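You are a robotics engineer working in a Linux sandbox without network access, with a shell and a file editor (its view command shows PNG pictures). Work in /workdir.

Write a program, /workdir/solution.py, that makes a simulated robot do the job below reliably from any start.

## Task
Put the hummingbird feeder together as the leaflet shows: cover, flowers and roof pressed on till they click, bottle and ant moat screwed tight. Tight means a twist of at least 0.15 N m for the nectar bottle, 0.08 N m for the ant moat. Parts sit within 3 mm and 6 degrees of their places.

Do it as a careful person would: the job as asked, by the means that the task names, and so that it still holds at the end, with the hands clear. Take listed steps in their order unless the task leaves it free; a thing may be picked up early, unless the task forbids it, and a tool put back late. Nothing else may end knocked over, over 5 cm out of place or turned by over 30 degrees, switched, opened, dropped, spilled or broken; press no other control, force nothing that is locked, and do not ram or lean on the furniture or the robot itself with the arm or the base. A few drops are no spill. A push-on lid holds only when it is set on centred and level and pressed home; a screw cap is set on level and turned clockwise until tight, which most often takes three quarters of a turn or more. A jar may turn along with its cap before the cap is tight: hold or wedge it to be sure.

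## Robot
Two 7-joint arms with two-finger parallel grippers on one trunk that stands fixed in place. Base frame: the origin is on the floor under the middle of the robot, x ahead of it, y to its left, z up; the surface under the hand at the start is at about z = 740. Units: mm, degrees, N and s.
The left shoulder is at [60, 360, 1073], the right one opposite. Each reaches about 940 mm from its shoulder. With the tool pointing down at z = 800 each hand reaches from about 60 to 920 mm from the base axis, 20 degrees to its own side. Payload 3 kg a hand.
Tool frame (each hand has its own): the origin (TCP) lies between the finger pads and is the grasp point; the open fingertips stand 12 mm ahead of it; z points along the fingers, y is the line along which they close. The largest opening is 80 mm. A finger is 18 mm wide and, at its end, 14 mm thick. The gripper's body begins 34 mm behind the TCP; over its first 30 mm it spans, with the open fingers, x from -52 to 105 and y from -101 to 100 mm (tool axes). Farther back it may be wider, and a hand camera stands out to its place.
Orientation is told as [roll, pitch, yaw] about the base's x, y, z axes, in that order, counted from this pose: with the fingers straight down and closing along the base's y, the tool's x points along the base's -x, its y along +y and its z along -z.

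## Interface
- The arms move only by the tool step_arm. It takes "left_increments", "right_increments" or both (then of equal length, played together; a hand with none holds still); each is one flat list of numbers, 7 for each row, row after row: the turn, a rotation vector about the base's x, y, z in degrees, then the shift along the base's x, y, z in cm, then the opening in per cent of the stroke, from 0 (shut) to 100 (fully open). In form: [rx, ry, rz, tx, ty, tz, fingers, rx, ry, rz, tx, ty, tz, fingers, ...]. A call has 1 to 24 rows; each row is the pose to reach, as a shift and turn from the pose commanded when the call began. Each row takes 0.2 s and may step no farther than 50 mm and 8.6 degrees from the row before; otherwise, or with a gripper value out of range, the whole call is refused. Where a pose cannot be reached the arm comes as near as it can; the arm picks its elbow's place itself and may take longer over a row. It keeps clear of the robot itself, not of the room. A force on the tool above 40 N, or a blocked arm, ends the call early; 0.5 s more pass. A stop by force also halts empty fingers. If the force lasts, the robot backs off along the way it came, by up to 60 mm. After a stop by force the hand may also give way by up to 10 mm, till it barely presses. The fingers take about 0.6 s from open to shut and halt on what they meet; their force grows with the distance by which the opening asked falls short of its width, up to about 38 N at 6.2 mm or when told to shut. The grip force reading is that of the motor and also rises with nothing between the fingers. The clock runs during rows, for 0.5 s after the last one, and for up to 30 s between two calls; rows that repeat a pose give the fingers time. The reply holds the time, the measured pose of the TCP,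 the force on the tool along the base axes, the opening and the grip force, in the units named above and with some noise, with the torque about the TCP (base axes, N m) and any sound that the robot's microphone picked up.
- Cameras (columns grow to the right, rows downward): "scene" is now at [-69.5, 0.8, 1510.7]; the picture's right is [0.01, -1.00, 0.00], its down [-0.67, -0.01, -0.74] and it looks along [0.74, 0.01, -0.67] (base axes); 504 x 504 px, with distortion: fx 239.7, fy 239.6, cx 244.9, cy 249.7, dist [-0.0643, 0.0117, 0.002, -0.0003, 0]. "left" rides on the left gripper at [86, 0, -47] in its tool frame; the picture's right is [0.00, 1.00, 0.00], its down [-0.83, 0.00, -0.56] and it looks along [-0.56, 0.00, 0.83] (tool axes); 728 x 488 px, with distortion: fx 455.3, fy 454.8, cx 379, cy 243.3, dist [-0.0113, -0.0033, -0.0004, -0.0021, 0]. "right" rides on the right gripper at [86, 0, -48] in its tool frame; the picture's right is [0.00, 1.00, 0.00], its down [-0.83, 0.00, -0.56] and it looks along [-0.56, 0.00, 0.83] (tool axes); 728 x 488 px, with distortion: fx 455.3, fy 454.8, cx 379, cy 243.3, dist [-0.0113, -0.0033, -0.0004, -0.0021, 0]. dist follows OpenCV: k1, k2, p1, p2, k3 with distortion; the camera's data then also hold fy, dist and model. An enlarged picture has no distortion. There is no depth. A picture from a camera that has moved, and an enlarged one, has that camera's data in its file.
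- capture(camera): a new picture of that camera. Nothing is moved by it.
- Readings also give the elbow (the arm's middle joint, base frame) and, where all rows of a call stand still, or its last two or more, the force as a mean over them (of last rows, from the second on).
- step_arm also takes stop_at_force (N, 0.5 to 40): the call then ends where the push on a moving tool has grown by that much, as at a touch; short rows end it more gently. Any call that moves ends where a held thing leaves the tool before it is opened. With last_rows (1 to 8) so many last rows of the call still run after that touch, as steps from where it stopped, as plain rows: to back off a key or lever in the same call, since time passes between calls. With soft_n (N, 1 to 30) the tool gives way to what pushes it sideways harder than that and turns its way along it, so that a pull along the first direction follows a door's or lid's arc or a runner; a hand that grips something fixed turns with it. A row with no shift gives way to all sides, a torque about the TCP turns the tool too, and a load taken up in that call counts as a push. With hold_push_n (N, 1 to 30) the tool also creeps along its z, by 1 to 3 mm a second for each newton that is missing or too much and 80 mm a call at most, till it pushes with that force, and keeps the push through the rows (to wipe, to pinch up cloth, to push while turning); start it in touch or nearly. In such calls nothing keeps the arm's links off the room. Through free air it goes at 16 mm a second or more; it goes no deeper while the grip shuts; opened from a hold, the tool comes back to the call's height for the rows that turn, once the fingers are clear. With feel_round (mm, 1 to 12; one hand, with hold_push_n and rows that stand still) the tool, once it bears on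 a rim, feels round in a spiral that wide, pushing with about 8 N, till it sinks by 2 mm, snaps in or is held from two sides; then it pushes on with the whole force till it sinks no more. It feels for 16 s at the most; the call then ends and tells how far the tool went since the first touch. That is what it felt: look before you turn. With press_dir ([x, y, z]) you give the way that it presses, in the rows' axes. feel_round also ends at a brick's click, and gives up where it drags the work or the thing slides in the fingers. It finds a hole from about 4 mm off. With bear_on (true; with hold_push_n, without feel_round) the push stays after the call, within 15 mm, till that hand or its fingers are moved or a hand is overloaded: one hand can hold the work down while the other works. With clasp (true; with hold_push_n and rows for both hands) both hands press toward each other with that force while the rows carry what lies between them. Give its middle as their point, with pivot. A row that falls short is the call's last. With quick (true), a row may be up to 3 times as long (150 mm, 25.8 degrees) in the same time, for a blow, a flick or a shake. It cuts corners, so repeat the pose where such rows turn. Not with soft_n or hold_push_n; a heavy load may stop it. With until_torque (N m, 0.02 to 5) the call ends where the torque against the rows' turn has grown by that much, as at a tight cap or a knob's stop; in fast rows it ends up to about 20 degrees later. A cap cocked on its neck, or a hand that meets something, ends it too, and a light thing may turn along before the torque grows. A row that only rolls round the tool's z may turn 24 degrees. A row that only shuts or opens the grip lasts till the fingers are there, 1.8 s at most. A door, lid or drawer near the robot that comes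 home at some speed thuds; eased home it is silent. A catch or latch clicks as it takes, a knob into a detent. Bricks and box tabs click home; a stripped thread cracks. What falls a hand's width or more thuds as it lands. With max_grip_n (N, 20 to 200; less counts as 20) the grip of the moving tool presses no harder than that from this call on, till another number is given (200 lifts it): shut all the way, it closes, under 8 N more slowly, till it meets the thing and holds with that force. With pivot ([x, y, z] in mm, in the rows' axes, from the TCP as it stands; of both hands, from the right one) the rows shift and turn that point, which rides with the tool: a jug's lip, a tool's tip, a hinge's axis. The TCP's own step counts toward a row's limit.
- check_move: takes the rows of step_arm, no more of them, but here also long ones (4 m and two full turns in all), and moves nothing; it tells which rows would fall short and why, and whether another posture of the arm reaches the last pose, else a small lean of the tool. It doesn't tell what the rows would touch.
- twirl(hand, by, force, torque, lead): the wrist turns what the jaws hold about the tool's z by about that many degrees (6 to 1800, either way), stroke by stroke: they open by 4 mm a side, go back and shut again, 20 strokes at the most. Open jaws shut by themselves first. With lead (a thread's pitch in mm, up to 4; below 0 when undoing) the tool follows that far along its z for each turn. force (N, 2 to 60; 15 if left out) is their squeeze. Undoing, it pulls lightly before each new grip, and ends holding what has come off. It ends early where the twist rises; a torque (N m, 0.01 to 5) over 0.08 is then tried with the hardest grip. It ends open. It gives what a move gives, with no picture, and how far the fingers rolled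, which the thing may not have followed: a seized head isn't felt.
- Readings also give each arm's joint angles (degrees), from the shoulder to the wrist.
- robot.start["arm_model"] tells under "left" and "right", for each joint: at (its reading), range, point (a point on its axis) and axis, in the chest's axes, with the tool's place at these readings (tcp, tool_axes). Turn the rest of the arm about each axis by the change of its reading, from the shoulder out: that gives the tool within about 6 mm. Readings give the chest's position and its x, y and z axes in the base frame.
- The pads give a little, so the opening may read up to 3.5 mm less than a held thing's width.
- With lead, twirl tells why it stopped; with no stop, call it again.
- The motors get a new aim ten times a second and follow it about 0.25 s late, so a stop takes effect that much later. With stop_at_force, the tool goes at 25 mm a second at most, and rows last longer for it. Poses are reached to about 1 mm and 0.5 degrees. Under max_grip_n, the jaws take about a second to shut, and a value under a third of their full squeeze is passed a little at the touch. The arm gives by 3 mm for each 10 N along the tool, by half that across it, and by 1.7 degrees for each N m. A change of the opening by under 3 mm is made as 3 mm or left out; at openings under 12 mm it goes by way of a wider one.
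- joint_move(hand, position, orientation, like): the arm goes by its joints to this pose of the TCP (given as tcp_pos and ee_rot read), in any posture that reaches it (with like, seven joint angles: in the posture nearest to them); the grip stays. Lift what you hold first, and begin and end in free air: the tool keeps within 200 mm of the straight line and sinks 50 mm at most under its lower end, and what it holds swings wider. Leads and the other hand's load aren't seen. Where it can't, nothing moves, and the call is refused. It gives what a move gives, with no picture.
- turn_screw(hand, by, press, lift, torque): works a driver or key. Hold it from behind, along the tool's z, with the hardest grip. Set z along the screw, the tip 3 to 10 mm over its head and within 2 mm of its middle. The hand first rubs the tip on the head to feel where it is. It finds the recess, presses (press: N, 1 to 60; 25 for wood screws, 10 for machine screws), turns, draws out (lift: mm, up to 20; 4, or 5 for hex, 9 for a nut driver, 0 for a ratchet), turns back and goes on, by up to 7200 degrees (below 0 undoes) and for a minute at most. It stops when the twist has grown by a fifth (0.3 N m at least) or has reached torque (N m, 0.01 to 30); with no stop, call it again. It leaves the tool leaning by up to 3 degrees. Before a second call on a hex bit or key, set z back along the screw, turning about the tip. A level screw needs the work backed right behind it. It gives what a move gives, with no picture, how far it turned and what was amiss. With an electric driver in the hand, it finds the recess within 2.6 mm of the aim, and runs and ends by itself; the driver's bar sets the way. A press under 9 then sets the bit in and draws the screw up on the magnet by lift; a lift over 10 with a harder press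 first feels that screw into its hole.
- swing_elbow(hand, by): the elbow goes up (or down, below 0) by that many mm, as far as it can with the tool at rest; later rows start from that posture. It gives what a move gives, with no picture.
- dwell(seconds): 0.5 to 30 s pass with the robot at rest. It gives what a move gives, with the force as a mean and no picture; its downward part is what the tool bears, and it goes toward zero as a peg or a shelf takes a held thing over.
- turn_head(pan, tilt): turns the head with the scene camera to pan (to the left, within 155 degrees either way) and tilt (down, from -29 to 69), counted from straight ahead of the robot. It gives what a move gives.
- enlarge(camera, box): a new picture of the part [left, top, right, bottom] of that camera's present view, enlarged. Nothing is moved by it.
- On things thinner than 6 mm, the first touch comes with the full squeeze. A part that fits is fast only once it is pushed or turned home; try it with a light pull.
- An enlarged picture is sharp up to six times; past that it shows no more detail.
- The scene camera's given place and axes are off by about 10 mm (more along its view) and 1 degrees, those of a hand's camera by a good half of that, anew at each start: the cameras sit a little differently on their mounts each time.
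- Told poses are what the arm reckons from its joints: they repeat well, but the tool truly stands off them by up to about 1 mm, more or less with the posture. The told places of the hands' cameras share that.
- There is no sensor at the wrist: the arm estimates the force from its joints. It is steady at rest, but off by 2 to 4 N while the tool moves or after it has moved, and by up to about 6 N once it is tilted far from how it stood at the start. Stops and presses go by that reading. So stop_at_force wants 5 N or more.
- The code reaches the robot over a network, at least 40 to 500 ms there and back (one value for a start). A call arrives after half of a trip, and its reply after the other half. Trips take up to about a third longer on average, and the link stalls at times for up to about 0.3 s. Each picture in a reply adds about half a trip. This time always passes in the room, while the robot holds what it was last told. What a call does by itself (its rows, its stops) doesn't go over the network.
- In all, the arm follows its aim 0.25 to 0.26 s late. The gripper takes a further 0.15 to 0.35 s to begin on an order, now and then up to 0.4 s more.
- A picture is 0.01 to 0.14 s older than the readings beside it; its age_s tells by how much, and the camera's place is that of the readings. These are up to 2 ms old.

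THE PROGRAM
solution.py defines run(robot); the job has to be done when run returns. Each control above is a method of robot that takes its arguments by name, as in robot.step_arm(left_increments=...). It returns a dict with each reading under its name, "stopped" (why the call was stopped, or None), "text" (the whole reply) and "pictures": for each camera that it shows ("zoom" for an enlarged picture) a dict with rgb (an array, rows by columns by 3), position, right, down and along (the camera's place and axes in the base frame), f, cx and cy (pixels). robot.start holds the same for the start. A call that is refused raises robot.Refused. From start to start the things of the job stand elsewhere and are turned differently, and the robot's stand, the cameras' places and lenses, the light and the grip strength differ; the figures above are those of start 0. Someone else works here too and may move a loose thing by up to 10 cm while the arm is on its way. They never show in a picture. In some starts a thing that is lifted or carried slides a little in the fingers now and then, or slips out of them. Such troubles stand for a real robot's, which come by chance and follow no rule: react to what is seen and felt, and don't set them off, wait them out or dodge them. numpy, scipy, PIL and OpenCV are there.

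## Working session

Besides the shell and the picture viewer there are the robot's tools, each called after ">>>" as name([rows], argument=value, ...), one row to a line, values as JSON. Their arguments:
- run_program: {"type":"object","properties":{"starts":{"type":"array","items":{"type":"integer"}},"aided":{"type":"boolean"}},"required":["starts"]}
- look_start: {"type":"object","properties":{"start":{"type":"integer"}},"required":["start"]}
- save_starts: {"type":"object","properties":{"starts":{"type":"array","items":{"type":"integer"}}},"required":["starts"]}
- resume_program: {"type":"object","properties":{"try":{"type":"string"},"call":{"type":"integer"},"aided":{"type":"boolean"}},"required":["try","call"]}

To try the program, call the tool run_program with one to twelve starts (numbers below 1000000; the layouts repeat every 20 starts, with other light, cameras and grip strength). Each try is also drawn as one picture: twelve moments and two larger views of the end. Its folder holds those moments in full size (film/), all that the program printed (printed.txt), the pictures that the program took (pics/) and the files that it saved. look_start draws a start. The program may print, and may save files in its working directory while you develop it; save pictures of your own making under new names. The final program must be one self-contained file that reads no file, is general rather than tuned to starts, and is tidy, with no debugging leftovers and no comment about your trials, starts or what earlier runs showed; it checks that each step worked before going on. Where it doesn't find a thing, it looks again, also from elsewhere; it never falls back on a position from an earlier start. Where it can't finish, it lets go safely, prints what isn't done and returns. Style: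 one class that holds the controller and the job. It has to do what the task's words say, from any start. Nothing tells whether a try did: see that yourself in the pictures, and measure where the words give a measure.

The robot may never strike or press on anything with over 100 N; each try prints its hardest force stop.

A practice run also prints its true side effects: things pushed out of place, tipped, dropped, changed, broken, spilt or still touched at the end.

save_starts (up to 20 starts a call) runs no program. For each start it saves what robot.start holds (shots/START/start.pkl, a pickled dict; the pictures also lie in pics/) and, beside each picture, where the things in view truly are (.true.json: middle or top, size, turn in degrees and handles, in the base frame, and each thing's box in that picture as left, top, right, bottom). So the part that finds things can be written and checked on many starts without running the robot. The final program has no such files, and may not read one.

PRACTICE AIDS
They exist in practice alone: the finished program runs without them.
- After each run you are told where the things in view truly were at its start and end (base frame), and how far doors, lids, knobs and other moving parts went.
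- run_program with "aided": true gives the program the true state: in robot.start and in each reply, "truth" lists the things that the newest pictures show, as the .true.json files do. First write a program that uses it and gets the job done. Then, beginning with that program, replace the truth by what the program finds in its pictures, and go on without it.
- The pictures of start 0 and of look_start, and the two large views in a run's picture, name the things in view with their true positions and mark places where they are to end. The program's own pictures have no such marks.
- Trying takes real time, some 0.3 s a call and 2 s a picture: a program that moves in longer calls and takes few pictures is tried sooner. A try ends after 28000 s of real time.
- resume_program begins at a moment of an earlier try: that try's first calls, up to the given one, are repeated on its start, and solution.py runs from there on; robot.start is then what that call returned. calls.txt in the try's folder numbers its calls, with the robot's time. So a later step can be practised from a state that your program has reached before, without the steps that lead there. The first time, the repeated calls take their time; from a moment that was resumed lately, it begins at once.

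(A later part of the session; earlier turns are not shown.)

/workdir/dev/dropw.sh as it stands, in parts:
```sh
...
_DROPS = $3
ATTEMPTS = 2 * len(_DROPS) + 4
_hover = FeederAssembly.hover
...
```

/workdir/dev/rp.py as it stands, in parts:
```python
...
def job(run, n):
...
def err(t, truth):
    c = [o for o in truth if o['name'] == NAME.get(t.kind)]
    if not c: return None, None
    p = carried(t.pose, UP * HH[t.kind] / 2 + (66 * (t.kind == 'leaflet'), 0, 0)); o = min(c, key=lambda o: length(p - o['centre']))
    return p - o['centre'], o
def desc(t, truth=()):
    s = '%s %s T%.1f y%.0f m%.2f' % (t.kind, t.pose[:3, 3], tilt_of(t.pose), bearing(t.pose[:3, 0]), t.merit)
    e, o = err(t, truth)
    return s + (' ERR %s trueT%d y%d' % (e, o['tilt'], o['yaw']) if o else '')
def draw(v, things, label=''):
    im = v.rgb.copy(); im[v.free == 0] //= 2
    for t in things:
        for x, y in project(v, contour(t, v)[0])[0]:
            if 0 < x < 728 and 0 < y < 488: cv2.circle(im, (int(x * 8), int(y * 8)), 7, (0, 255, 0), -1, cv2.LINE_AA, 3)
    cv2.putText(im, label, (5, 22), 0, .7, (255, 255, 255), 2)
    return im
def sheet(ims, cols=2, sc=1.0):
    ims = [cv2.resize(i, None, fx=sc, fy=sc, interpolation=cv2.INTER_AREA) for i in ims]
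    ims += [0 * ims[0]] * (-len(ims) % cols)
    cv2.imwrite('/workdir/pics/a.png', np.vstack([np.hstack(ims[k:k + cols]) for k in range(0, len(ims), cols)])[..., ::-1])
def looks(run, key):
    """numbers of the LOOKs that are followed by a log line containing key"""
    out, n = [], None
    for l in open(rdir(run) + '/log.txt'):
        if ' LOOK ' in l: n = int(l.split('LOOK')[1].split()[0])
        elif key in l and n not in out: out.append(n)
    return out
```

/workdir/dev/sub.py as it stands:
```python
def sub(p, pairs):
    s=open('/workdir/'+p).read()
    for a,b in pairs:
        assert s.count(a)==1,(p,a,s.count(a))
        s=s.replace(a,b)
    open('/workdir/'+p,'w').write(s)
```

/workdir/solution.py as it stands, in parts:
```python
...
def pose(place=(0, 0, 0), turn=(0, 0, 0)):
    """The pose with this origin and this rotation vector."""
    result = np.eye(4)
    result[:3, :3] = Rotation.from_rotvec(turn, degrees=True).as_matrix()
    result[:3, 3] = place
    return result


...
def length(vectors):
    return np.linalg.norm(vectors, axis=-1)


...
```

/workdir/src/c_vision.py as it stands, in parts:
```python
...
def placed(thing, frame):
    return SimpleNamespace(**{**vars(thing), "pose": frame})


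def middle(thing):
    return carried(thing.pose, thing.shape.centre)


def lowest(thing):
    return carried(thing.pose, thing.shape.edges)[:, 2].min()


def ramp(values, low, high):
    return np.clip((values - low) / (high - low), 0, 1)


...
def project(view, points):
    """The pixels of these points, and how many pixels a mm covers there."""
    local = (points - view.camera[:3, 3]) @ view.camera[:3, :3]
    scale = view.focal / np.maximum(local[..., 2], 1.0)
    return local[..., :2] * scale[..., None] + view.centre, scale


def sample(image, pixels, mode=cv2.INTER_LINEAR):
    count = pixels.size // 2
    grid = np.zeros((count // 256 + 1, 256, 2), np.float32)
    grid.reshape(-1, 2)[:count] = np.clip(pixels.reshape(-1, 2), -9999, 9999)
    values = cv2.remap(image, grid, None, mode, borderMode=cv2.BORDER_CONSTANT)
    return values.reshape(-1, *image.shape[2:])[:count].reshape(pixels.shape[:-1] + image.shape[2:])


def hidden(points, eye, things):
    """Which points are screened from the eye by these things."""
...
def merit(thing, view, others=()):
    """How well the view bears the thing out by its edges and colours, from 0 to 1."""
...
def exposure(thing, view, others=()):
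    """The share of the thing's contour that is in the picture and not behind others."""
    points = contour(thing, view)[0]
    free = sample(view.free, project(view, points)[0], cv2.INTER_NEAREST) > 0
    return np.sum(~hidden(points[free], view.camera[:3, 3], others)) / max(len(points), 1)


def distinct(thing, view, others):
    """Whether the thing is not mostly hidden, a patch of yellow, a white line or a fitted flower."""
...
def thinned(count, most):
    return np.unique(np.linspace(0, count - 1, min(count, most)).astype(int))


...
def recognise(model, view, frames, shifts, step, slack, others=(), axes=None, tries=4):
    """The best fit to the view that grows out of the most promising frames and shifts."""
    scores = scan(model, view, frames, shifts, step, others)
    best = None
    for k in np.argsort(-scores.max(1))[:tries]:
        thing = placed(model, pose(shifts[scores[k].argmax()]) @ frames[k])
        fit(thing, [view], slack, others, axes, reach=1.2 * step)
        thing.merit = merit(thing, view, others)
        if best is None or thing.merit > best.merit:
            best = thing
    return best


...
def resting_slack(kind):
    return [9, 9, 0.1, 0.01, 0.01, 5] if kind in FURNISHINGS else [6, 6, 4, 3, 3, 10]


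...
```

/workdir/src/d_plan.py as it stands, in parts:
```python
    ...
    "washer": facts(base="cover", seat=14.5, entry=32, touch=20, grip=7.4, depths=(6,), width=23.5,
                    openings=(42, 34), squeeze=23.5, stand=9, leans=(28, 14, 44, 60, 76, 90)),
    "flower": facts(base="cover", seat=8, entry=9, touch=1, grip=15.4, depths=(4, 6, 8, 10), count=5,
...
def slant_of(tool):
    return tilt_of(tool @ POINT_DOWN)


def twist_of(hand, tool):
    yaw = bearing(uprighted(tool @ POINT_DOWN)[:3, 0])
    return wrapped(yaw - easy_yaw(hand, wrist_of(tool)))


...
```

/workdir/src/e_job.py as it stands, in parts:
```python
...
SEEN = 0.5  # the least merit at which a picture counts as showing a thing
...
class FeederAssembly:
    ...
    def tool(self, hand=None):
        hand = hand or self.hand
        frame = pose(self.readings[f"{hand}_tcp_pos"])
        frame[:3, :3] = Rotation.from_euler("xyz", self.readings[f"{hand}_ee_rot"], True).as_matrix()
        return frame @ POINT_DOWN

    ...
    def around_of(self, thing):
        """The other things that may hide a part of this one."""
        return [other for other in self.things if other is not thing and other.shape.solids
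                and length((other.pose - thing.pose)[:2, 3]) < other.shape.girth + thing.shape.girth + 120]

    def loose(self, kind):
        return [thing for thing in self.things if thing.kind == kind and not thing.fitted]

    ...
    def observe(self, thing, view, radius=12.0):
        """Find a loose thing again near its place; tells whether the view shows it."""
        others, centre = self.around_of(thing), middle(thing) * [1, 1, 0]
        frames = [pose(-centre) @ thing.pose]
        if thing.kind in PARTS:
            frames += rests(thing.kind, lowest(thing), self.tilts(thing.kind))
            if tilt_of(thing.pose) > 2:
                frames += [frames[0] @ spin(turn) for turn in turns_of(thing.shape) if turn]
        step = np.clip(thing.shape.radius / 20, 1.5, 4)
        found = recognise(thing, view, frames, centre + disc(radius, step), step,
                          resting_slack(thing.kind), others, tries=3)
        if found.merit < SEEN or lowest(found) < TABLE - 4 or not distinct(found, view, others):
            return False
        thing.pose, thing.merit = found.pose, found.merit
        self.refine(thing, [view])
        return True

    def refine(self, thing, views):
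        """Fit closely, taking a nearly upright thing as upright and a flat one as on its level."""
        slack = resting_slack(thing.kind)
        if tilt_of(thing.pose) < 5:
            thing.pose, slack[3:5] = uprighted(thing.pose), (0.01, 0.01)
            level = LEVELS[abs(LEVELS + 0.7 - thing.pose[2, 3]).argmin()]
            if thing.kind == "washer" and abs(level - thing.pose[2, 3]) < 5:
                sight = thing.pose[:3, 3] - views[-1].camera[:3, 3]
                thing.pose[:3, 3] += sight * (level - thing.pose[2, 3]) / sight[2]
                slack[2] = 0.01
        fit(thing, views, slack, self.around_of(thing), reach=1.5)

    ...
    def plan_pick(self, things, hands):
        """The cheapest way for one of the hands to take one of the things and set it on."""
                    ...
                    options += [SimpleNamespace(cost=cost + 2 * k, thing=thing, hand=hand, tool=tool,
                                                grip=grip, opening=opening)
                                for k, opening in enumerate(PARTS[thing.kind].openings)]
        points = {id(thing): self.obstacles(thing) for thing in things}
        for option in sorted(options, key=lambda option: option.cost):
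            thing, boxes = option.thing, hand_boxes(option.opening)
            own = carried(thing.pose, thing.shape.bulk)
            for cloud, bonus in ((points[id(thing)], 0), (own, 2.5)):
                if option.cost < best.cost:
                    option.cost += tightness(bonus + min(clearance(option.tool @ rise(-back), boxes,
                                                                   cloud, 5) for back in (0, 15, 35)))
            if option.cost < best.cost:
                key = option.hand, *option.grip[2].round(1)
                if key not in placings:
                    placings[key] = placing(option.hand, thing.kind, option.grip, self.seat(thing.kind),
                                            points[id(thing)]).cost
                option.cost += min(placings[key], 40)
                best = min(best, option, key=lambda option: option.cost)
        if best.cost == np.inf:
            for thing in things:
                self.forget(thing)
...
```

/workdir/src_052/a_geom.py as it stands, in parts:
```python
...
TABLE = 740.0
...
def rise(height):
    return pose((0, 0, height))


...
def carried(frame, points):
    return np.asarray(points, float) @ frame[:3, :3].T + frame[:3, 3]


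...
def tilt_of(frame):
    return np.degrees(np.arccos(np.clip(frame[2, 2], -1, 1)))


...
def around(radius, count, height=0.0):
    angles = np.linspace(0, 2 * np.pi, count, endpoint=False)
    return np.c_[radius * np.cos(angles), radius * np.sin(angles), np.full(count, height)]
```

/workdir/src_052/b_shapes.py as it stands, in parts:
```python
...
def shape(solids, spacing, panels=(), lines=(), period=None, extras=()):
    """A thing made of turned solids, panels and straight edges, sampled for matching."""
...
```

>>> resume_program(try="055_start140", call=287, aided=true)

```text
start 140: the program ran to its end; ended at 1132 s after 190 calls; force stops 0; side effects: none; picture: runs/056_start140/film.png
truly, at the start (base frame, mm): feeder basin middle [689.0, 187.0, 757.0], turned -169.0 degrees; perch ring middle [701.0, 520.0, 757.0], turned -78.0 degrees; neck washer middle [662.0, 364.0, 754.0], turned -78.0 degrees; feeder cover middle [769.0, -64.0, 762.0], turned -96.0 degrees; feeder flower middle [647.0, -13.0, 759.0], turned -96.0 degrees; feeder flower middle [659.0, -88.0, 756.0], turned 50.0 degrees; feeder flower middle [518.0, -128.0, 752.0], turned -80.0 degrees; feeder flower middle [471.0, -43.0, 752.0], turned -101.0 degrees; feeder flower middle [623.0, -236.0, 759.0], turned -4.0 degrees; nectar bottle middle [772.0, -175.0, 808.0], turned -96.0 degrees; copper roof middle [784.0, 389.0, 769.0], turned -78.0 degrees; ant moat middle [705.0, -238.0, 775.0], turned -96.0 degrees; flower tray middle [716.0, -133.0, 751.0], turned -96.0 degrees
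truly, at the end (base frame, mm): feeder basin middle [463.0, 226.0, 757.0], turned 57.0 degrees; perch ring middle [463.0, 227.0, 756.0], turned -127.0 degrees; neck washer middle [514.0, 276.0, 763.0], turned -68.0 degrees; feeder cover middle [463.0, 226.0, 786.0], turned -49.0 degrees; feeder flower middle [478.0, 189.0, 788.0], turned -47.0 degrees; feeder flower middle [432.0, 200.0, 788.0], turned 17.0 degrees; feeder flower middle [472.0, 265.0, 788.0], turned -36.0 degrees; feeder flower middle [503.0, 230.0, 788.0], turned -163.0 degrees; feeder flower middle [428.0, 247.0, 788.0], turned 95.0 degrees; nectar bottle middle [772.0, -175.0, 808.0], turned -96.0 degrees; copper roof middle [784.0, 389.0, 769.0], turned -78.0 degrees; ant moat middle [705.0, -238.0, 775.0], turned -96.0 degrees; yellow t-shirt middle [660.0, 802.0, 762.0], its own corners (two of the hem, then the upper outer ends) [[683.0, 751.0, 743.0], [654.0, 806.0, 742.0], [722.0, 834.0, 741.0], [545.0, 758.0, 741.0]], the middle of its top edge [625.0, 847.0, 742.0], 22% lying open
Mishap: the washer has slipped out.
Mishap: the washer is not where it was seen.
Mishap: the washer needs another grip.
Mishap: the washer is not where it was seen.
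DROP 22 40
  landed r71 z763 T7
Mishap: injected drop.
Mishap: there is no way to take hold of the washer.
Mishap: the washer is not where it was seen.
Mishap: the washer is not where it was seen.
Mishap: there is no way to take hold of the washer.
Mishap: the washer is not where it was seen.
Mishap: the washer is not where it was seen.
Not done: washer, bottle, roof, moat.
```

```bash
cd /workdir && grep -v -E "observe True (roof|moat|perch|flower tray|bottle|leaflet)|measure False|feeder True|JOINTS" runs/056_start140/log.txt | cut -c1-200 | head -150
```

```text
 588.1 c0  ===== lay_in washer
 589.6 c1      INHAND washer true [284.1  52.6 119.7] believed [-0.2 -0.  11.1] tilt 90 slant0 z873
 589.6 c1     RAISE hover RuntimeError('the washer has slipped out')
 589.6 c1    FORGET washer [549.2 158.5 859. ] T0.3 y94 m0.89 ERR [  59.2 -283.5  107.5] trueT90 y-76
 590.8 c2    ARM left {} [549.2, 158.8, 872.7] [0.1, 0.2, -67.7] F [-0.9, 1.3, 0.2] M [-0.21, -0.01, -0.15] w 42.2 []
 593.4 c5     LOOK 1 left [544.4 171.  937.4] tw-1 sl0 j7 -49.2 cpu0
 593.4 c5    search_feeder []
 600.8 c7     LOOK 2 left [558.4 167.1 937.6] tw-71 sl0 j7 -120.0 cpu5
 600.8 c7    search_feeder []
 609.9 c9     LOOK 3 left [536.1 158.2 938.1] tw71 sl0 j7 22.3 cpu9
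 609.9 c9    search_feeder []
 615.3 c11    LOOK 4 left [491.6 155.8 979.4] tw74 sl0 j7 31.1 cpu13
 625.5 c14    LOOK 5 left [602.5 180.8 980. ] tw-94 sl0 j7 -143.9 cpu17
 635.9 c17    LOOK 6 left [495.6 136.  980.1] tw95 sl0 j7 51.5 cpu21
 646.5 c20      LOOK 7 left [602.8 181.3 980.4] tw-94 sl0 j7 -143.0 cpu26
 653.8 c23      LOOK 8 left [495.  137.2 980.2] tw95 sl0 j7 51.4 cpu26
 658.3 c25      LOOK 9 left [526.1 211.9 980.2] tw-5 sl0 j7 -48.4 cpu27
 658.3 c25     whitest (array([615.1, 168.4, 745. ]), np.float32(0.3282243)) site [547.8 159.  740. ]
 664.4 c27     ARM left {'stop_at_force': 7} [547.6, 158.7, 816.7] [0.0, 0.1, -72.2] F [-0.7, -1.0, 0.9] M [0.02, -0.17, -0.02] w 22.2 ['stopped in row 11 (left hand): touch']
 665.4 c28     bear 9 d [ 0.  -0.1 -0.1] F [-1.1, 0.4, 9.1] M [0.05, -0.12, -0.06] 
 672.6 c32     LOOK 10 left [560.1 198.  945.1] tw-3 sl0 j7 -51.1 cpu28
 672.6 c32    freed [471.1 149.  740. ] [([490.0, 442.0, 754.0], 90)]
 679.9 c34    LOOK 11 left [ 560.3  249.4 1130.2] tw-32 sl0 j7 -73.5 cpu34
 686.9 c37    LOOK 12 right [ 519.7 -259.6 1129.6] tw33 sl0 j7 -84.4 cpu34
 686.9 c37    new washer [ 593.2 -216.1  765.6] T85.9 y-94 m0.57 ERR [ 103.3 -655.6   11.7] trueT90 y-76
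 686.9 c37    plan right washer [ 593.2 -216.1  765.6] T85.9 y-94 m0.57 ERR [ 103.3 -655.6   11.7] trueT90 y-76 cost63.1 open42 slant38 pitch48 gz11.4 tw14
 701.3 c39    LOOK 13 right [ 596.9 -137.   857.6] tw9 sl38 j7 -27.5 cpu45
 701.3 c39    observe False washer [ 593.2 -216.1  765.6] T85.9 y-94 m0.57 ERR [ 103.3 -655.6   11.7] trueT90 y-76
 701.3 c39    FORGET washer [ 593.2 -216.1  765.6] T85.9 y-94 m0.57 ERR [ 103.3 -655.6   11.7] trueT90 y-76
 701.3 c39    RAISE fetch RuntimeError('the washer is not where it was seen')
 706.7 c42    LOOK 14 right [ 573.2 -268.3  980.8] tw15 sl0 j7 -57.7 cpu46
 714.7 c44    LOOK 15 right [ 542.9 -184.9  979.6] tw-95 sl0 j7 50.5 cpu50
 725.6 c47    LOOK 16 right [ 643.6 -242.   980.6] tw94 sl0 j7 -123.5 cpu55
 734.9 c49     LOOK 17 right [459.3 143.6 937.9] tw-70 sl0 j7 39.3 cpu60
 734.9 c49    search_feeder []
 743.8 c51     LOOK 18 right [483.5 146.2 937. ] tw71 sl0 j7 -91.2 cpu64
 743.8 c51    search_feeder []
 753.8 c53       ARM right {} [413.4, 142.5, 980.0] [0.2, 0.0, 6.3] F [-0.4, 0.2, 0.0] M [0.04, 0.07, -0.15] w 42.2 []
 753.8 c54      LOOK 19 right [413.4 142.5 980. ] tw-94 sl0 j7 58.7 cpu68
 761.3 c57      LOOK 20 right [528.5 153.5 979.6] tw94 sl0 j7 -115.8 cpu69
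 765.8 c59      LOOK 21 right [476.5  90.2 980.5] tw3 sl0 j7 -32.1 cpu70
 765.8 c59     whitest (array([432.8,  91.3, 745. ]), np.float32(0.109417096)) site [470.9 147.7 740. ]
 771.8 c61     ARM right {'stop_at_force': 7} [471.1, 147.8, 816.4] [0.1, -0.1, 99.3] F [0.5, 0.3, 2.9] M [0.12, 0.13, 0.09] w 21.8 ['stopped in row 10 (right hand): touch']
 772.8 c62     bear 9 d [0.1 0.1 0. ] F [0.9, 0.5, 11.7] M [0.07, 0.24, 0.06] 
 780.8 c66     LOOK 22 right [432.9  93.6 944.8] tw2 sl0 j7 -29.3 cpu71
 780.8 c66    freed [463.5 225.9 740. ] [([490.0, 442.0, 754.0], 90)]
 789.0 c68    LOOK 23 right [ 560.1   -0.2 1119.8] tw89 sl0 j7 -118.0 cpu76
 801.1 c73    LOOK 24 left [ 539.9  519.3 1119.6] tw-134 sl0 j7 -161.2 cpu76
 801.1 c73    new washer [489.  443.7 760. ] T90.9 y13 m0.80 ERR [1.5 2.3 6. ] trueT90 y-76
 801.1 c73    plan left washer [489.  443.7 760. ] T90.9 y13 m0.80 ERR [1.5 2.3 6. ] trueT90 y-76 cost67.3 open42 slant43 pitch48 gz11.4 tw47
 818.9 c76    LOOK 25 left [572.1 463.8 845. ] tw46 sl43 j7 -27.6 cpu87
 818.9 c76    observe True washer [492.3 443.4 754.8] T90.1 y-166 m0.85 ERR [-0.1  0.8  0.8] trueT90 y-76
 818.9 c76    plan left washer [492.3 443.4 754.8] T90.1 y-166 m0.85 ERR [-0.1  0.8  0.8] trueT90 y-76 cost79.2 open42 slant0 pitch90 gz7.4 tw48
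 822.9 c78    LOOK 26 left [484.4 441.7 795.4] tw48 sl0 j7 -47.7 cpu89
 822.9 c78    observe True washer [491.5 443.7 753.9] T89.6 y13 m0.76 ERR [-0.9  1.1 -0.1] trueT90 y-76
 822.9 c78    plan left washer [491.8 443.5 754. ] T90.0 y-11 m0.76 ERR [-0.6  0.9  0. ] trueT90 y-76 cost78.5 open42 slant0 pitch90 gz7.4 tw48
 828.4 c80    ARM left {'stop_at_force': 7} [485.0, 441.6, 760.2] [0.2, 0.1, 13.8] F [-0.7, -0.6, 0.3] M [-0.1, -0.13, -0.01] w 42.2 []
 829.5 c81    ARM left {} [485.0, 441.7, 760.1] [-0.3, 0.2, 13.8] F [-0.2, -0.5, 0.3] M [0.22, -0.05, -0.19] w 24.1 []
 831.1 c82     INHAND washer true [-4.3  0.   6.1] believed [-4.6  0.   6.1] tilt 90 slant0 z790
 837.3 c83       INHAND washer true [-5.  -0.2  6.5] believed [-4.6  0.   6.1] tilt 52 slant40 z844
 839.5 c84       INHAND washer true [-5.2 -0.2  6. ] believed [-4.6  0.   6.1] tilt 42 slant48 z783
 842.3 c85      INHAND washer true [-5.   0.1  6.6] believed [-4.6  0.   6.1] tilt 38 slant48 z758
 842.3 c85      ARM left {'stop_at_force': 7} [449.9, -22.6, 758.1] [0.0, 48.0, -89.1] F [-3.1, -2.6, 4.3] M [-0.06, -0.58, 0.03] w 24.1 []
 843.5 c86      ARM left {} [449.7, -21.7, 756.9] [0.0, 48.0, -89.1] F [-0.8, -1.3, 1.0] M [-0.05, -0.47, 0.24] w 31.8 []
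 845.3 c87      FORGET washer [449.9 -22.8 748.8] T42.2 y-90 m0.76 ERR [0.9 4.9 8.6] trueT0 y-157
 845.3 c87     RAISE hover RuntimeError('the washer needs another grip')
 863.1 c94    LOOK 27 right [426.8 -74.5 980.3] tw-15 sl0 j7 -31.0 cpu91
 863.1 c94    new washer [449.7 -26.2 741.6] T7.0 y74 m0.88 ERR [ 0.6 -0.4  2.1] trueT0 y-157
 863.1 c94    plan left washer [449.7 -26.2 741.6] T7.0 y74 m0.88 ERR [ 0.6 -0.4  2.1] trueT0 y-157 cost20.1 open42 slant7 pitch0 gz13.4 tw-14
 875.6 c97    LOOK 28 left [444.7 -40.2 864. ] tw-12 sl7 j7 -86.3 cpu96
 875.6 c97    observe False washer [449.7 -26.2 741.6] T7.0 y74 m0.88 ERR [ 0.6 -0.4  2.1] trueT0 y-157
 875.6 c97    FORGET washer [449.7 -26.2 741.6] T7.0 y74 m0.88 ERR [ 0.6 -0.4  2.1] trueT0 y-157
 875.6 c97    RAISE fetch RuntimeError('the washer is not where it was seen')
 885.3 c101    LOOK 29 right [426.5 -79.9 979.7] tw-15 sl0 j7 -31.5 cpu97
 885.3 c101    new washer [449.1 -25.9 741.6] T8.0 y91 m0.86 ERR [ 0.1 -0.2  2.1] trueT0 y-157
 885.3 c101    plan right washer [449.1 -25.9 741.6] T8.0 y91 m0.86 ERR [ 0.1 -0.2  2.1] trueT0 y-157 cost18.0 open42 slant8 pitch0 gz13.4 tw9
 892.2 c103    LOOK 30 right [450.8 -43.2 864.1] tw10 sl8 j7 -62.2 cpu102
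 892.2 c103    observe True washer [449.9 -26.6 740. ] T0.0 y122 m0.84 ERR [ 0.9 -0.6  0.5] trueT0 y-157
 892.2 c103    plan right washer [449.9 -26.6 740. ] T0.0 y122 m0.84 ERR [ 0.9 -0.6  0.5] trueT0 y-157 cost17.5 open42 slant0 pitch0 gz13.4 tw0
 894.9 c105    LOOK 31 right [449.9 -26.5 787.8] tw0 sl0 j7 -43.1 cpu103
 894.9 c105    observe True washer [449.8 -27.5 740. ] T0.0 y0 m0.83 ERR [ 0.8 -1.5  0.5] trueT0 y-157
 894.9 c105    plan right washer [449.8 -27.1 740. ] T0.0 y0 m0.83 ERR [ 0.8 -1.1  0.5] trueT0 y-157 cost17.4 open42 slant0 pitch0 gz13.4 tw5
 899.9 c107    ARM right {'stop_at_force': 7} [450.0, -26.9, 753.4] [0.0, 0.0, 90.2] F [0.3, -0.3, 1.2] M [0.09, 0.05, 0.07] w 41.8 []
 901.5 c108    ARM right {} [449.9, -26.9, 753.4] [0.0, 0.0, 90.2] F [0.3, -0.4, 1.2] M [0.09, 0.06, 0.07] w 23.7 ['stopped in row 1 (right hand): the held thing left the tool; the commanded pose is n
 904.5 c110     INHAND washer true [-1.   0.2 10.4] believed [ 0.2  0.  10.9] tilt 0 slant0 z783
 904.5 c110    INJECT drop 22 40
 908.2 c112    INHAND washer true [-29.1 -39.4 109. ] believed [ 0.2  0.  10.9] tilt 7 slant0 z872
 908.2 c112    ARM right {} [480.6, 240.2, 872.0] [0.1, -0.1, 100.2] F [0.6, -1.1, 0.2] M [0.23, 0.08, -0.02] w 33.7 []
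 911.2 c114    ARM right {} [480.6, 240.2, 872.0] [0.1, -0.1, 100.2] F [0.5, -1.0, 0.3] M [0.21, 0.08, -0.02] w 23.7 []
 911.2 c115    LOOK 32 right [480.6 240.2 872. ] tw0 sl0 j7 -41.8 cpu104
 911.2 c115    LANDED [514.0, 276.0, 763.0] 7
 911.2 c115    RAISE deliver RuntimeError('injected drop')
 911.2 c115    FORGET washer [480.6 240.1 858.6] T0.1 y10 m0.83 ERR [-33.4 -35.9  98.1] trueT7 y-68
 912.5 c116    ARM right {} [480.6, 240.2, 872.1] [0.1, -0.1, 100.2] F [0.6, -1.1, 0.3] M [0.24, 0.08, -0.02] w 41.8 []
 915.2 c119     LOOK 33 right [465.5 213.2 937.7] tw1 sl0 j7 -43.2 cpu104
 915.2 c119    search_feeder ['washer [512.  268.1 771.7] T4.8 y-0 m0.82 ERR [-2.2 -8.  11.2] trueT7 y-68']
 915.2 c119    plan left washer [512.  268.1 771.7] T4.8 y-0 m0.82 ERR [-2.2 -8.  11.2] trueT7 y-68 cost38.0 open42 slant5 pitch0 gz13.4 tw-86
 935.6 c124     ARM left {} [502.6, 263.8, 894.6] [0.9, 4.5, -144.0] F [0.8, -1.0, 1.9] M [-0.05, 0.03, 0.0] w 42.2 []
 935.6 c125    LOOK 34 left [502.6 263.8 894.6] tw-85 sl5 j7 -126.6 cpu109
 935.6 c125    observe True washer [515.4 276.7 762.7] T7.3 y78 m0.87 ERR [1.1 0.5 2.1] trueT7 y-68
 935.6 c125     FORGET washer [515.4 276.7 762.7] T7.3 y78 m0.87 ERR [1.1 0.5 2.1] trueT7 y-68
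 935.6 c125     RAISE plan_pick RuntimeError('there is no way to take hold of the washer')
 939.9 c128     LOOK 35 left [474.4 232.6 937.5] tw-87 sl0 j7 -128.9 cpu110
 939.9 c128    search_feeder []
 945.7 c130     LOOK 36 left [472.6 235.4 937.7] tw-71 sl0 j7 -113.7 cpu115
 945.7 c130    search_feeder []
 954.8 c132     LOOK 37 left [450.6 224.8 937.8] tw71 sl0 j7 26.1 cpu119
 954.8 c132    search_feeder ['washer [506.7 273.4 771.1] T4.4 y-0 m0.78 ERR [-7.4 -2.8 10.6] trueT7 y-68']
 954.8 c132    plan left washer [506.7 273.4 771.1] T4.4 y-0 m0.78 ERR [-7.4 -2.8 10.6] trueT7 y-68 cost42.1 open42 slant4 pitch0 gz13.4 tw112
 962.0 c134    LOOK 38 left [502.2 264.7 894.2] tw113 sl4 j7 73.6 cpu124
 962.0 c134    observe True washer [512.9 275.7 762.2] T9.3 y-2 m0.83 ERR [-1.3 -0.6  1.6] trueT7 y-68
 962.0 c134    plan left washer [512.9 275.7 762.2] T9.3 y-2 m0.83 ERR [-1.3 -0.6  1.6] trueT7 y-68 cost19.5 open42 slant3 pitch6 gz13.4 tw105
 966.0 c136    LOOK 39 left [510.1 272.6 810.1] tw105 sl3 j7 66.2 cpu126
 966.0 c136    observe False washer [512.9 275.7 762.2] T9.3 y-2 m0.83 ERR [-1.3 -0.6  1.6] trueT7 y-68
 966.0 c136    FORGET washer [512.9 275.7 762.2] T9.3 y-2 m0.83 ERR [-1.3 -0.6  1.6] trueT7 y-68
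 966.0 c136    RAISE fetch RuntimeError('the washer is not where it was seen')
 970.5 c139     LOOK 40 left [453.8 217.2 938.3] tw107 sl0 j7 62.2 cpu127
 970.5 c139    search_feeder []
 981.0 c142     LOOK 41 left [472.2 235.3 937.6] tw-72 sl0 j7 -114.7 cpu131
 981.0 c142    search_feeder []
 989.9 c144     LOOK 42 left [450.5 224.4 937.6] tw71 sl0 j7 25.2 cpu135
 989.9 c144    search_feeder []
 995.6 c146    LOOK 43 left [456.3 260.6 980.1] tw75 sl0 j7 30.4 cpu139
1005.9 c149    LOOK 44 left [560.5 308.5 980.5] tw-94 sl0 j7 -139.2 cpu144
1005.9 c149    new washer [515.2 277.4 762.7] T7.2 y57 m0.90 ERR [1.  1.1 2.2] trueT7 y-68
1005.9 c149    plan right washer [515.2 277.4 762.7] T7.2 y57 m0.90 ERR [1.  1.1 2.2] trueT7 y-68 cost21.0 open42 slant7 pitch0 gz13.4 tw-43
1021.0 c152     ARM right {} [505.0, 265.9, 885.4] [-1.3, -7.1, 57.1] F [0.3, 0.1, 0.9] M [0.05, 0.0, -0.05] w 41.8 []
1021.0 c153    LOOK 45 right [505.  265.9 885.4] tw-43 sl7 j7 2.3 cpu148
1021.0 c153    observe True washer [512.4 273.7 764. ] T13.1 y65 m0.85 ERR [-2.  -2.7  3.5] trueT7 y-68
1021.0 c153    plan right washer [512.4 273.7 764. ] T13.1 y65 m0.85 ERR [-2.  -2.7  3.5] trueT7 y-68 cost20.6 open42 slant7 pitch6 gz13.4 tw-54
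1024.7 c155    LOOK 46 right [508.2 268.9 811.9] tw-54 sl7 j7 12.9 cpu150
1024.7 c155    observe False washer [512.4 273.7 764. ] T13.1 y65 m0.85 ERR [-2.  -2.7  3.5] trueT7 y-68
1024.7 c155    FORGET washer [512.4 273.7 764. ] T13.1 y65 m0.85 ERR [-2.  -2.7  3.5] trueT7 y-68
1024.7 c155    RAISE fetch RuntimeError('the washer is not where it was seen')
1029.1 c158     LOOK 47 right [454.8 216.4 936.9] tw-54 sl0 j7 12.4 cpu151
1029.1 c158    search_feeder []
1034.9 c160     LOOK 48 right [452.4 219.3 937.7] tw-70 sl0 j7 27.2 cpu155
1034.9 c160    search_feeder []
1043.7 c162     LOOK 49 right [476.6 223.4 937.7] tw71 sl0 j7 -105.3 cpu159
1043.7 c162    search_feeder []
1056.3 c166    LOOK 50 left [473.6 315.4 980.1] tw3 sl0 j7 -39.9 cpu163
1056.3 c166    new washer [522.7 266.8 739.2] T16.7 y-30 m0.91 ERR [  8.1  -8.8 -21.5] trueT7 y-68
1056.3 c166     FORGET washer [522.7 266.8 739.2] T16.7 y-30 m0.91 ERR [  8.1  -8.8 -21.5] trueT7 y-68
1056.3 c166     RAISE plan_pick RuntimeError('there is no way to take hold of the washer')
1065.8 c169     LOOK 51 left [457.4 236.8 937.4] tw2 sl0 j7 -42.8 cpu169
1065.8 c169    search_feeder []
1072.9 c171     LOOK 52 left [472.6 235.1 937.5] tw-72 sl0 j7 -115.3 cpu173
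1072.9 c171    search_feeder []
1081.9 c173     LOOK 53 left [449.9 225.1 937.5] tw71 sl0 j7 24.1 cpu178
1081.9 c173    search_feeder ['washer [507.4 273.7 769.5] T5.4 y0 m0.82 ERR [-6.7 -2.5  9. ] trueT7 y-68']
```

```bash
cd /workdir && cat > /tmp/t.py <<'E'
exec(open('/workdir/dev/rp.py').read())
_r=recognise
def recognise(*a,**k):
    global last
    last=_r(*a,**k); return last
ims=[]
for n,rad in ((28,26),(39,12),(46,12),(34,26)):
    j,v=job('056_140',n); w=j.loose('washer')[0]
    r=j.observe(w,v,rad); f=last; oth=j.around_of(w)
    halo = project(v, middle(f) + around(1.7 * f.shape.radius, 72))[0]
    print(n,r,desc(f,v.truth),'low %.1f'%lowest(f),'distinct',distinct(f,v,oth),'expo %.2f %.2f'%(exposure(f,v,oth),exposure(f,v)),'yellow %.2f'%sample(v.colours['yellow'],halo).mean())
    ims+=[draw(v,[f],str(n))]
sheet(ims)
E
python3 /tmp/t.py
```

```text
28 False washer [449.5 -28.9 735.9] T13.6 y-92 m0.88 ERR [ 0.6 -2.3 -3.6] trueT0 y-157 low 732.8 distinct True expo 1.00 1.00 yellow 0.03
39 False washer [508.5 271.2 765.8] T12.7 y-2 m0.77 ERR [-5.8 -5.2  5.3] trueT7 y-68 low 762.8 distinct False expo 0.30 1.00 yellow 0.42
46 False washer [507.6 269.7 766.4] T13.2 y114 m0.78 ERR [-6.6 -6.9  5.9] trueT7 y-68 low 763.3 distinct False expo 0.22 1.00 yellow 0.33
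34 True washer [515.6 277.  763.6] T8.2 y80 m0.87 ERR [1.4 0.7 3.1] trueT7 y-68 low 761.6 distinct True expo 1.00 1.00 yellow 0.00
```

View /workdir/pics/a.png

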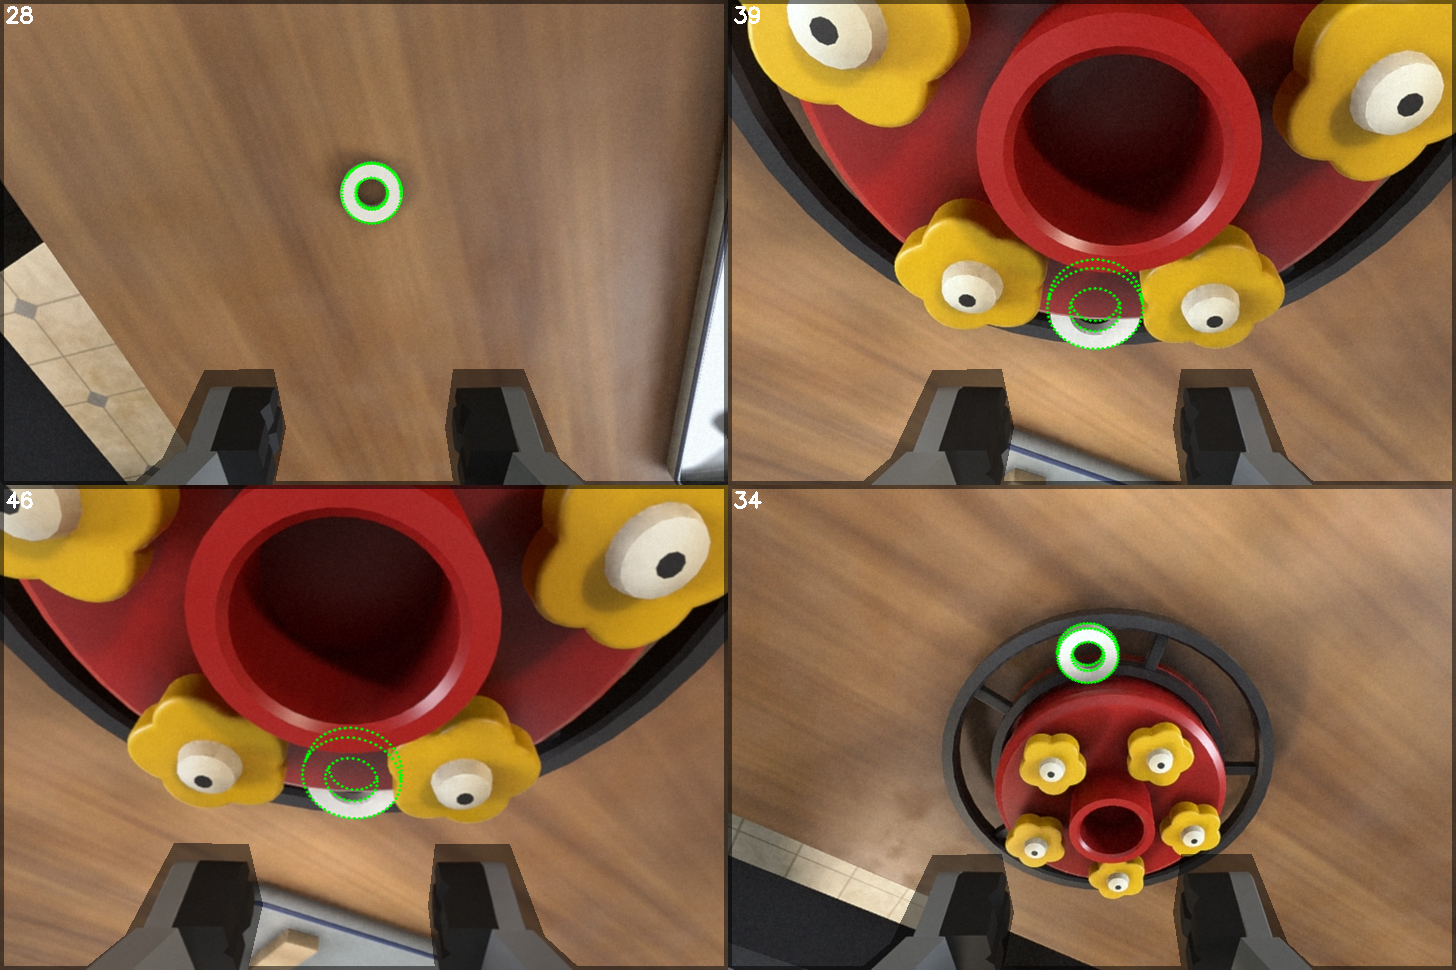

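```bash
cd /workdir && python3 - <<'E'
exec(open('dev/sub.py').read())
sub('src/d_plan.py',[("leans=(28, 14, 44, 60, 76, 90)","leans=(28, 44, 60, 76, 90)")])
sub('src/e_job.py',[
("""        slack = resting_slack(thing.kind)
        if tilt_of(thing.pose) < 5:
""","""        slack = resting_slack(thing.kind)
        if tilt_of(thing.pose) < (15 if thing.kind == "washer" else 5):
"""),
("""            if option.cost < best.cost:
                key = option.hand,""","""            if option.cost < best.cost:
                eye = (option.tool @ rise(-35) @ self.mounts[option.hand])[:3, 3]
                screened = hidden(own[thinned(len(own), 40)], eye, self.around_of(thing)).mean()
                option.cost += 30 * ramp(screened, 0.3, 0.6)
                key = option.hand,"""),
("""        if found.merit < SEEN or lowest(found) < TABLE - 4 or not distinct(found, view, others):
            return False
""","""        sunken = lowest(found) < TABLE - (8 if thing.kind == "washer" else 4)
        if found.merit < SEEN or sunken or not distinct(found, view, others):
            return False
"""),
])
E
cat > /tmp/t.py <<'E'
exec(open('/workdir/dev/rp.py').read())
for n,rad in ((28,26),(30,26),(34,26),(38,26),(45,26),(25,26)):
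    j,v=job('056_140',n); w=j.loose('washer')[0]
    r=j.observe(w,v,rad)
    print(n,r,desc(w,v.truth))
    for h in ('left','right'):
        try:
            t0=time.time(); p=j.plan_pick([w],[h]); eye=(p.tool @ rise(-35) @ j.mounts[h])[:3, 3]
            print('   ',h,'cost %.1f tw %.0f slant %.0f'%(p.cost,twist_of(h,p.tool),slant_of(p.tool)),'hid %.2f'%hidden(carried(w.pose,w.shape.bulk),eye,j.around_of(w)).mean(),'%.1fs'%(time.time()-t0))
        except RuntimeError as e: print('   ',h,e); j.things.append(w)
E
python3 /tmp/t.py
```

```text
28 False washer [449.7 -26.2 741.6] T7.0 y74 m0.88 ERR [ 0.6 -0.4  2.1] trueT0 y-157
    left cost 17.1 tw -14 slant 7 hid 0.00 0.2s
    right there is no way to take hold of the washer
30 True washer [449.9 -26.6 740. ] T0.0 y91 m0.83 ERR [ 0.9 -0.6  0.5] trueT0 y-157
    left cost 20.7 tw 1 slant 0 hid 0.00 0.3s
    right cost 17.5 tw 5 slant 0 hid 0.00 0.3s
34 True washer [514.9 276.3 760.8] T0.0 y2 m0.87 ERR [0.9 0.3 0.3] trueT7 y-68
    left cost 21.5 tw -87 slant 0 hid 0.06 0.2s
    right cost 27.9 tw 118 slant 0 hid 0.06 0.2s
38 True washer [512.5 275.1 763.7] T0.0 y-1 m0.83 ERR [-1.5 -0.9  3.2] trueT7 y-68
    left cost 16.3 tw -72 slant 0 hid 0.00 0.2s
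    right cost 20.1 tw 133 slant 0 hid 0.00 0.2s
45 True washer [512.6 273.9 764.3] T0.0 y56 m0.83 ERR [-1.4 -2.1  3.8] trueT7 y-68
    left cost 16.0 tw -86 slant 0 hid 0.00 0.2s
    right cost 19.1 tw 119 slant 0 hid 0.00 0.2s
25 True washer [492.3 443.4 754.8] T90.1 y-166 m0.85 ERR [-0.1  0.8  0.8] trueT90 y-76
    left cost 79.2 tw 48 slant 0 hid 0.00 1.0s
    right there is no way to take hold of the washer
```

```bash
cd /workdir
cat > /tmp/t.py <<'E'
exec(open('/workdir/dev/rp.py').read())
_fit=fit
def fit(t,*a,**k):
    s='T%.0f z%.1f'%(tilt_of(t.pose),middle(t)[2]); r=_fit(t,*a,**k); print('  fit',s,'->',desc(t,v.truth),'merit %.2f low %.1f'%(merit(t,v),lowest(t))); return r
j,v=job('056_140',28); w=j.loose('washer')[0]
print(lowest(w), j.observe(w,v,26))
E
python3 /tmp/t.py
```

```text
  fit T0 z742.5 -> washer [449.8 -27.3 738.5] T5.2 y-0 m0.88 ERR [ 0.9 -1.  -1. ] trueT0 y-157 merit 0.79 low 737.3
  fit T7 z744.2 -> washer [450.  -26.6 739.7] T1.8 y74 m0.88 ERR [ 1.  -0.5  0.2] trueT0 y-157 merit 0.75 low 739.3
  fit T28 z748.6 -> washer [448.7 -29.  736.2] T24.7 y-126 m0.88 ERR [ 0.3 -2.2 -3.5] trueT0 y-157 merit 0.82 low 730.6
739.9331990518787 False
```

```bash
cd /workdir && python3 - <<'E'
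exec(open('dev/sub.py').read())
sub('src/e_job.py',[
("""        sunken = lowest(found) < TABLE - (8 if thing.kind == "washer" else 4)
        if found.merit < SEEN or sunken or not distinct(found, view, others):
            return False
""","""        if found.merit < SEEN or lowest(found) < TABLE - 4 or not distinct(found, view, others):
            return False
"""),
])
sub('src/c_vision.py',[
("""    best = None
    for k in np.argsort(-scores.max(1))[:tries]:
        thing = placed(model, pose(shifts[scores[k].argmax()]) @ frames[k])
        fit(thing, [view], slack, others, axes, reach=1.2 * step)
        thing.merit = merit(thing, view, others)
        if best is None or thing.merit > best.merit:
            best = thing
    return best
""","""    found = [placed(model, pose(shifts[scores[k].argmax()]) @ frames[k])
             for k in np.argsort(-scores.max(1))[:tries]]
    for thing in found:
        fit(thing, [view], slack, others, axes, reach=1.2 * step)
        thing.merit = merit(thing, view, others)
    doubt = 0.08 * (model.kind == "washer")  # tipped toward the camera it has fewer edges to miss
    return max(found, key=lambda thing: thing.merit - doubt * (tilt_of(thing.pose) > 15))
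"""),
])
E
cat > /tmp/t.py <<'E'
exec(open('/workdir/dev/rp.py').read())
for run in ('054_140','055_140','056_140'):
  for n in looks(run,'observe True washer')+looks(run,'observe False washer'):
    j,v=job(run,n)
    if not j.loose('washer'): continue
    w=j.loose('washer')[0]; e,o=err(w,v.truth)
    if o is None or length(e)>30: continue
    r=j.observe(w,v,26 if v.tool[2,3]-middle(w)[2]>70 else 12)
    print(run,n,r,desc(w,v.truth))
E
python3 /tmp/t.py; dev/dropw.sh 051_start139 200 "[(22,40),(24,112),(20,185),(45,40),(18,250)]"; sed -i 's/^ATTEMPTS = 2 \* len(_DROPS) + 4/ATTEMPTS = 2 * len(_DROPS) + 3/' solution.py
```

```text
054_140 1 True washer [661.5 364.1 752. ] T0.0 y-0 m0.81 ERR [-0.5  0.1  0.5] trueT0 y-78
054_140 2 True washer [661.2 364.3 752. ] T0.0 y-0 m0.81 ERR [-0.8  0.3  0.5] trueT0 y-78
054_140 5 True washer [503.6 131.  801.2] T0.0 y0 m0.77 ERR [-0.4  0.  -0.3] trueT26 y-146
054_140 6 True washer [502.2 130.7 803.6] T25.5 y-164 m0.84 ERR [-0.8 -0.   1.8] trueT26 y-146
054_140 9 True washer [475.5 146.3 802.7] T0.0 y1 m0.80 ERR [-0.5  0.3  1.2] trueT26 y125
054_140 10 True washer [476.3 143.6 802.9] T25.1 y-76 m0.81 ERR [ 0.1 -1.3  1.2] trueT26 y125
054_140 11 True washer [476.5 143.9 803.7] T25.2 y-76 m0.83 ERR [ 0.3 -1.1  1.9] trueT26 y125
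055_140 1 True washer [661.6 364.2 752. ] T0.0 y-2 m0.80 ERR [-0.4  0.2  0.5] trueT0 y-78
055_140 2 True washer [661.2 364.3 752. ] T0.0 y-2 m0.81 ERR [-0.8  0.3  0.5] trueT0 y-78
055_140 14 True washer [426.5  99.8 740. ] T0.0 y0 m0.79 ERR [ 0.5 -0.2  0.5] trueT180 y44
055_140 15 True washer [426.7  99.9 740. ] T0.0 y0 m0.77 ERR [ 0.7 -0.1  0.5] trueT180 y44
055_140 17 True washer [426.4  99.9 740. ] T0.0 y0 m0.81 ERR [0.4 0.9 0.5] trueT180 y44
055_140 18 True washer [426.6 100.  740. ] T0.0 y0 m0.78 ERR [0.6 1.  0.5] trueT180 y44
055_140 25 True washer [614.6 182.5 760.7] T0.0 y-0 m0.86 ERR [0.6 0.5 0.2] trueT173 y0
055_140 26 True washer [613.7 182.4 759.4] T0.0 y0 m0.89 ERR [-0.3  0.4 -1.1] trueT173 y0
055_140 80 True washer [492.  443.4 753. ] T90.3 y-167 m0.81 ERR [-0.5  0.8 -1. ] trueT90 y-76
056_140 25 True washer [492.3 443.4 754.8] T90.1 y-166 m0.85 ERR [-0.1  0.8  0.8] trueT90 y-76
056_140 26 True washer [491.5 443.7 753.9] T89.6 y13 m0.76 ERR [-0.9  1.1 -0.1] trueT90 y-76
056_140 30 True washer [449.9 -26.6 740. ] T0.0 y91 m0.83 ERR [ 0.9 -0.6  0.5] trueT0 y-157
056_140 31 True washer [449.8 -27.5 740. ] T0.0 y0 m0.83 ERR [ 0.8 -1.5  0.5] trueT0 y-157
056_140 34 True washer [514.9 276.3 760.8] T0.0 y2 m0.87 ERR [0.9 0.3 0.3] trueT7 y-68
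056_140 38 True washer [512.5 275.1 763.7] T0.0 y-1 m0.83 ERR [-1.5 -0.9  3.2] trueT7 y-68
056_140 45 True washer [512.6 273.9 764.3] T0.0 y56 m0.83 ERR [-1.4 -2.1  3.8] trueT7 y-68
056_140 54 True washer [512.3 274.8 764.1] T0.0 y-0 m0.85 ERR [-1.7 -1.2  3.6] trueT7 y-68
056_140 59 True washer [512.4 274.8 763.8] T0.0 y0 m0.84 ERR [-1.6 -1.2  3.3] trueT7 y-68
056_140 28 True washer [450.1 -26.3 740. ] T0.0 y-0 m0.79 ERR [ 1.1 -0.3  0.5] trueT0 y-157
056_140 39 False washer [512.9 275.7 762.2] T9.3 y-2 m0.83 ERR [-1.3 -0.6  1.6] trueT7 y-68
056_140 46 False washer [512.4 273.7 764. ] T13.1 y65 m0.85 ERR [-2.  -2.7  3.5] trueT7 y-68
056_140 55 False washer [512.5 275.1 763.1] T11.4 y-1 m0.85 ERR [-1.8 -1.3  2.6] trueT7 y-68
056_140 60 False washer [512.3 274.7 763.4] T15.0 y34 m0.84 ERR [-2.2 -1.7  2.8] trueT7 y-68
1781 solution.py
```

>>> resume_program(try="051_start139", call=200, aided=true)

```text
start 139: the program ran to its end; ended at 1014 s after 246 calls; force stops 0; side effects: none; picture: runs/057_start139/film.png
truly, at the start (base frame, mm): feeder basin middle [629.0, 205.0, 757.0], turned -76.0 degrees; perch ring middle [625.0, 551.0, 757.0], turned -104.0 degrees; neck washer middle [523.0, 427.0, 754.0], turned -104.0 degrees; feeder cover middle [686.0, -17.0, 762.0], turned -98.0 degrees; feeder flower middle [565.0, 36.0, 759.0], turned -98.0 degrees; feeder flower middle [380.0, -47.0, 752.0], turned 7.0 degrees; feeder flower middle [534.0, -147.0, 755.0], turned 156.0 degrees; feeder flower middle [415.0, 26.0, 752.0], turned 95.0 degrees; feeder flower middle [535.0, -185.0, 759.0], turned -6.0 degrees; nectar bottle middle [686.0, -128.0, 808.0], turned -98.0 degrees; copper roof middle [644.0, 397.0, 769.0], turned -104.0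 degrees; ant moat middle [617.0, -190.0, 775.0], turned -98.0 degrees; flower tray middle [631.0, -86.0, 751.0], turned -98.0 degrees; feeder leaflet middle [908.0, 260.0, 873.0], turned -92.0 degrees; perch tray middle [615.0, 508.0, 748.0], turned -104.0 degrees
truly, at the end (base frame, mm): feeder basin middle [373.0, 163.0, 757.0], turned 156.0 degrees; perch ring middle [373.0, 162.0, 756.0], turned -120.0 degrees; neck washer middle [374.0, 163.0, 785.0], turned 71.0 degrees; feeder cover middle [373.0, 163.0, 786.0], turned -109.0 degrees; feeder flower middle [335.0, 176.0, 788.0], turned -40.0 degrees; feeder flower middle [411.0, 175.0, 788.0], turned 76.0 degrees; feeder flower middle [396.0, 130.0, 788.0], turned 177.0 degrees; feeder flower middle [373.0, 203.0, 788.0], turned 65.0 degrees; feeder flower middle [349.0, 131.0, 788.0], turned -41.0 degrees; nectar bottle middle [686.0, -128.0, 808.0], turned -98.0 degrees; copper roof middle [644.0, 397.0, 769.0], turned -104.0 degrees; ant moat middle [617.0, -190.0, 775.0], turned -98.0 degrees; perch tray middle [615.0, 508.0, 748.0], turned -104.0 degrees; yellow t-shirt middle [560.0, 852.0, 762.0], its own corners (two of the hem, then the upper outer ends) [[583.0, 801.0, 743.0], [554.0, 856.0, 742.0], [622.0, 884.0, 741.0], [445.0, 808.0, 741.0]], the middle of its top edge [525.0, 897.0, 742.0], 22% lying open
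DROP 22 40
  landed r21 z802 T75
Mishap: injected drop.
Mishap: the washer needs another grip.
DROP 24 112
  landed r25 z803 T48
Mishap: injected drop.
Mishap: the washer needs another grip.
DROP 20 185
  landed r23 z803 T49
Mishap: injected drop.
Mishap: the washer is not where it was seen.
Mishap: the washer needs another grip.
DROP 45 40
  landed r74 z763 T172
Mishap: injected drop.
DROP 18 250
  landed r21 z803 T114
Mishap: injected drop.
Mishap: no washer is to be seen.
Mishap: the arm was stopped on its way.
Not done: bottle, roof, moat.
```

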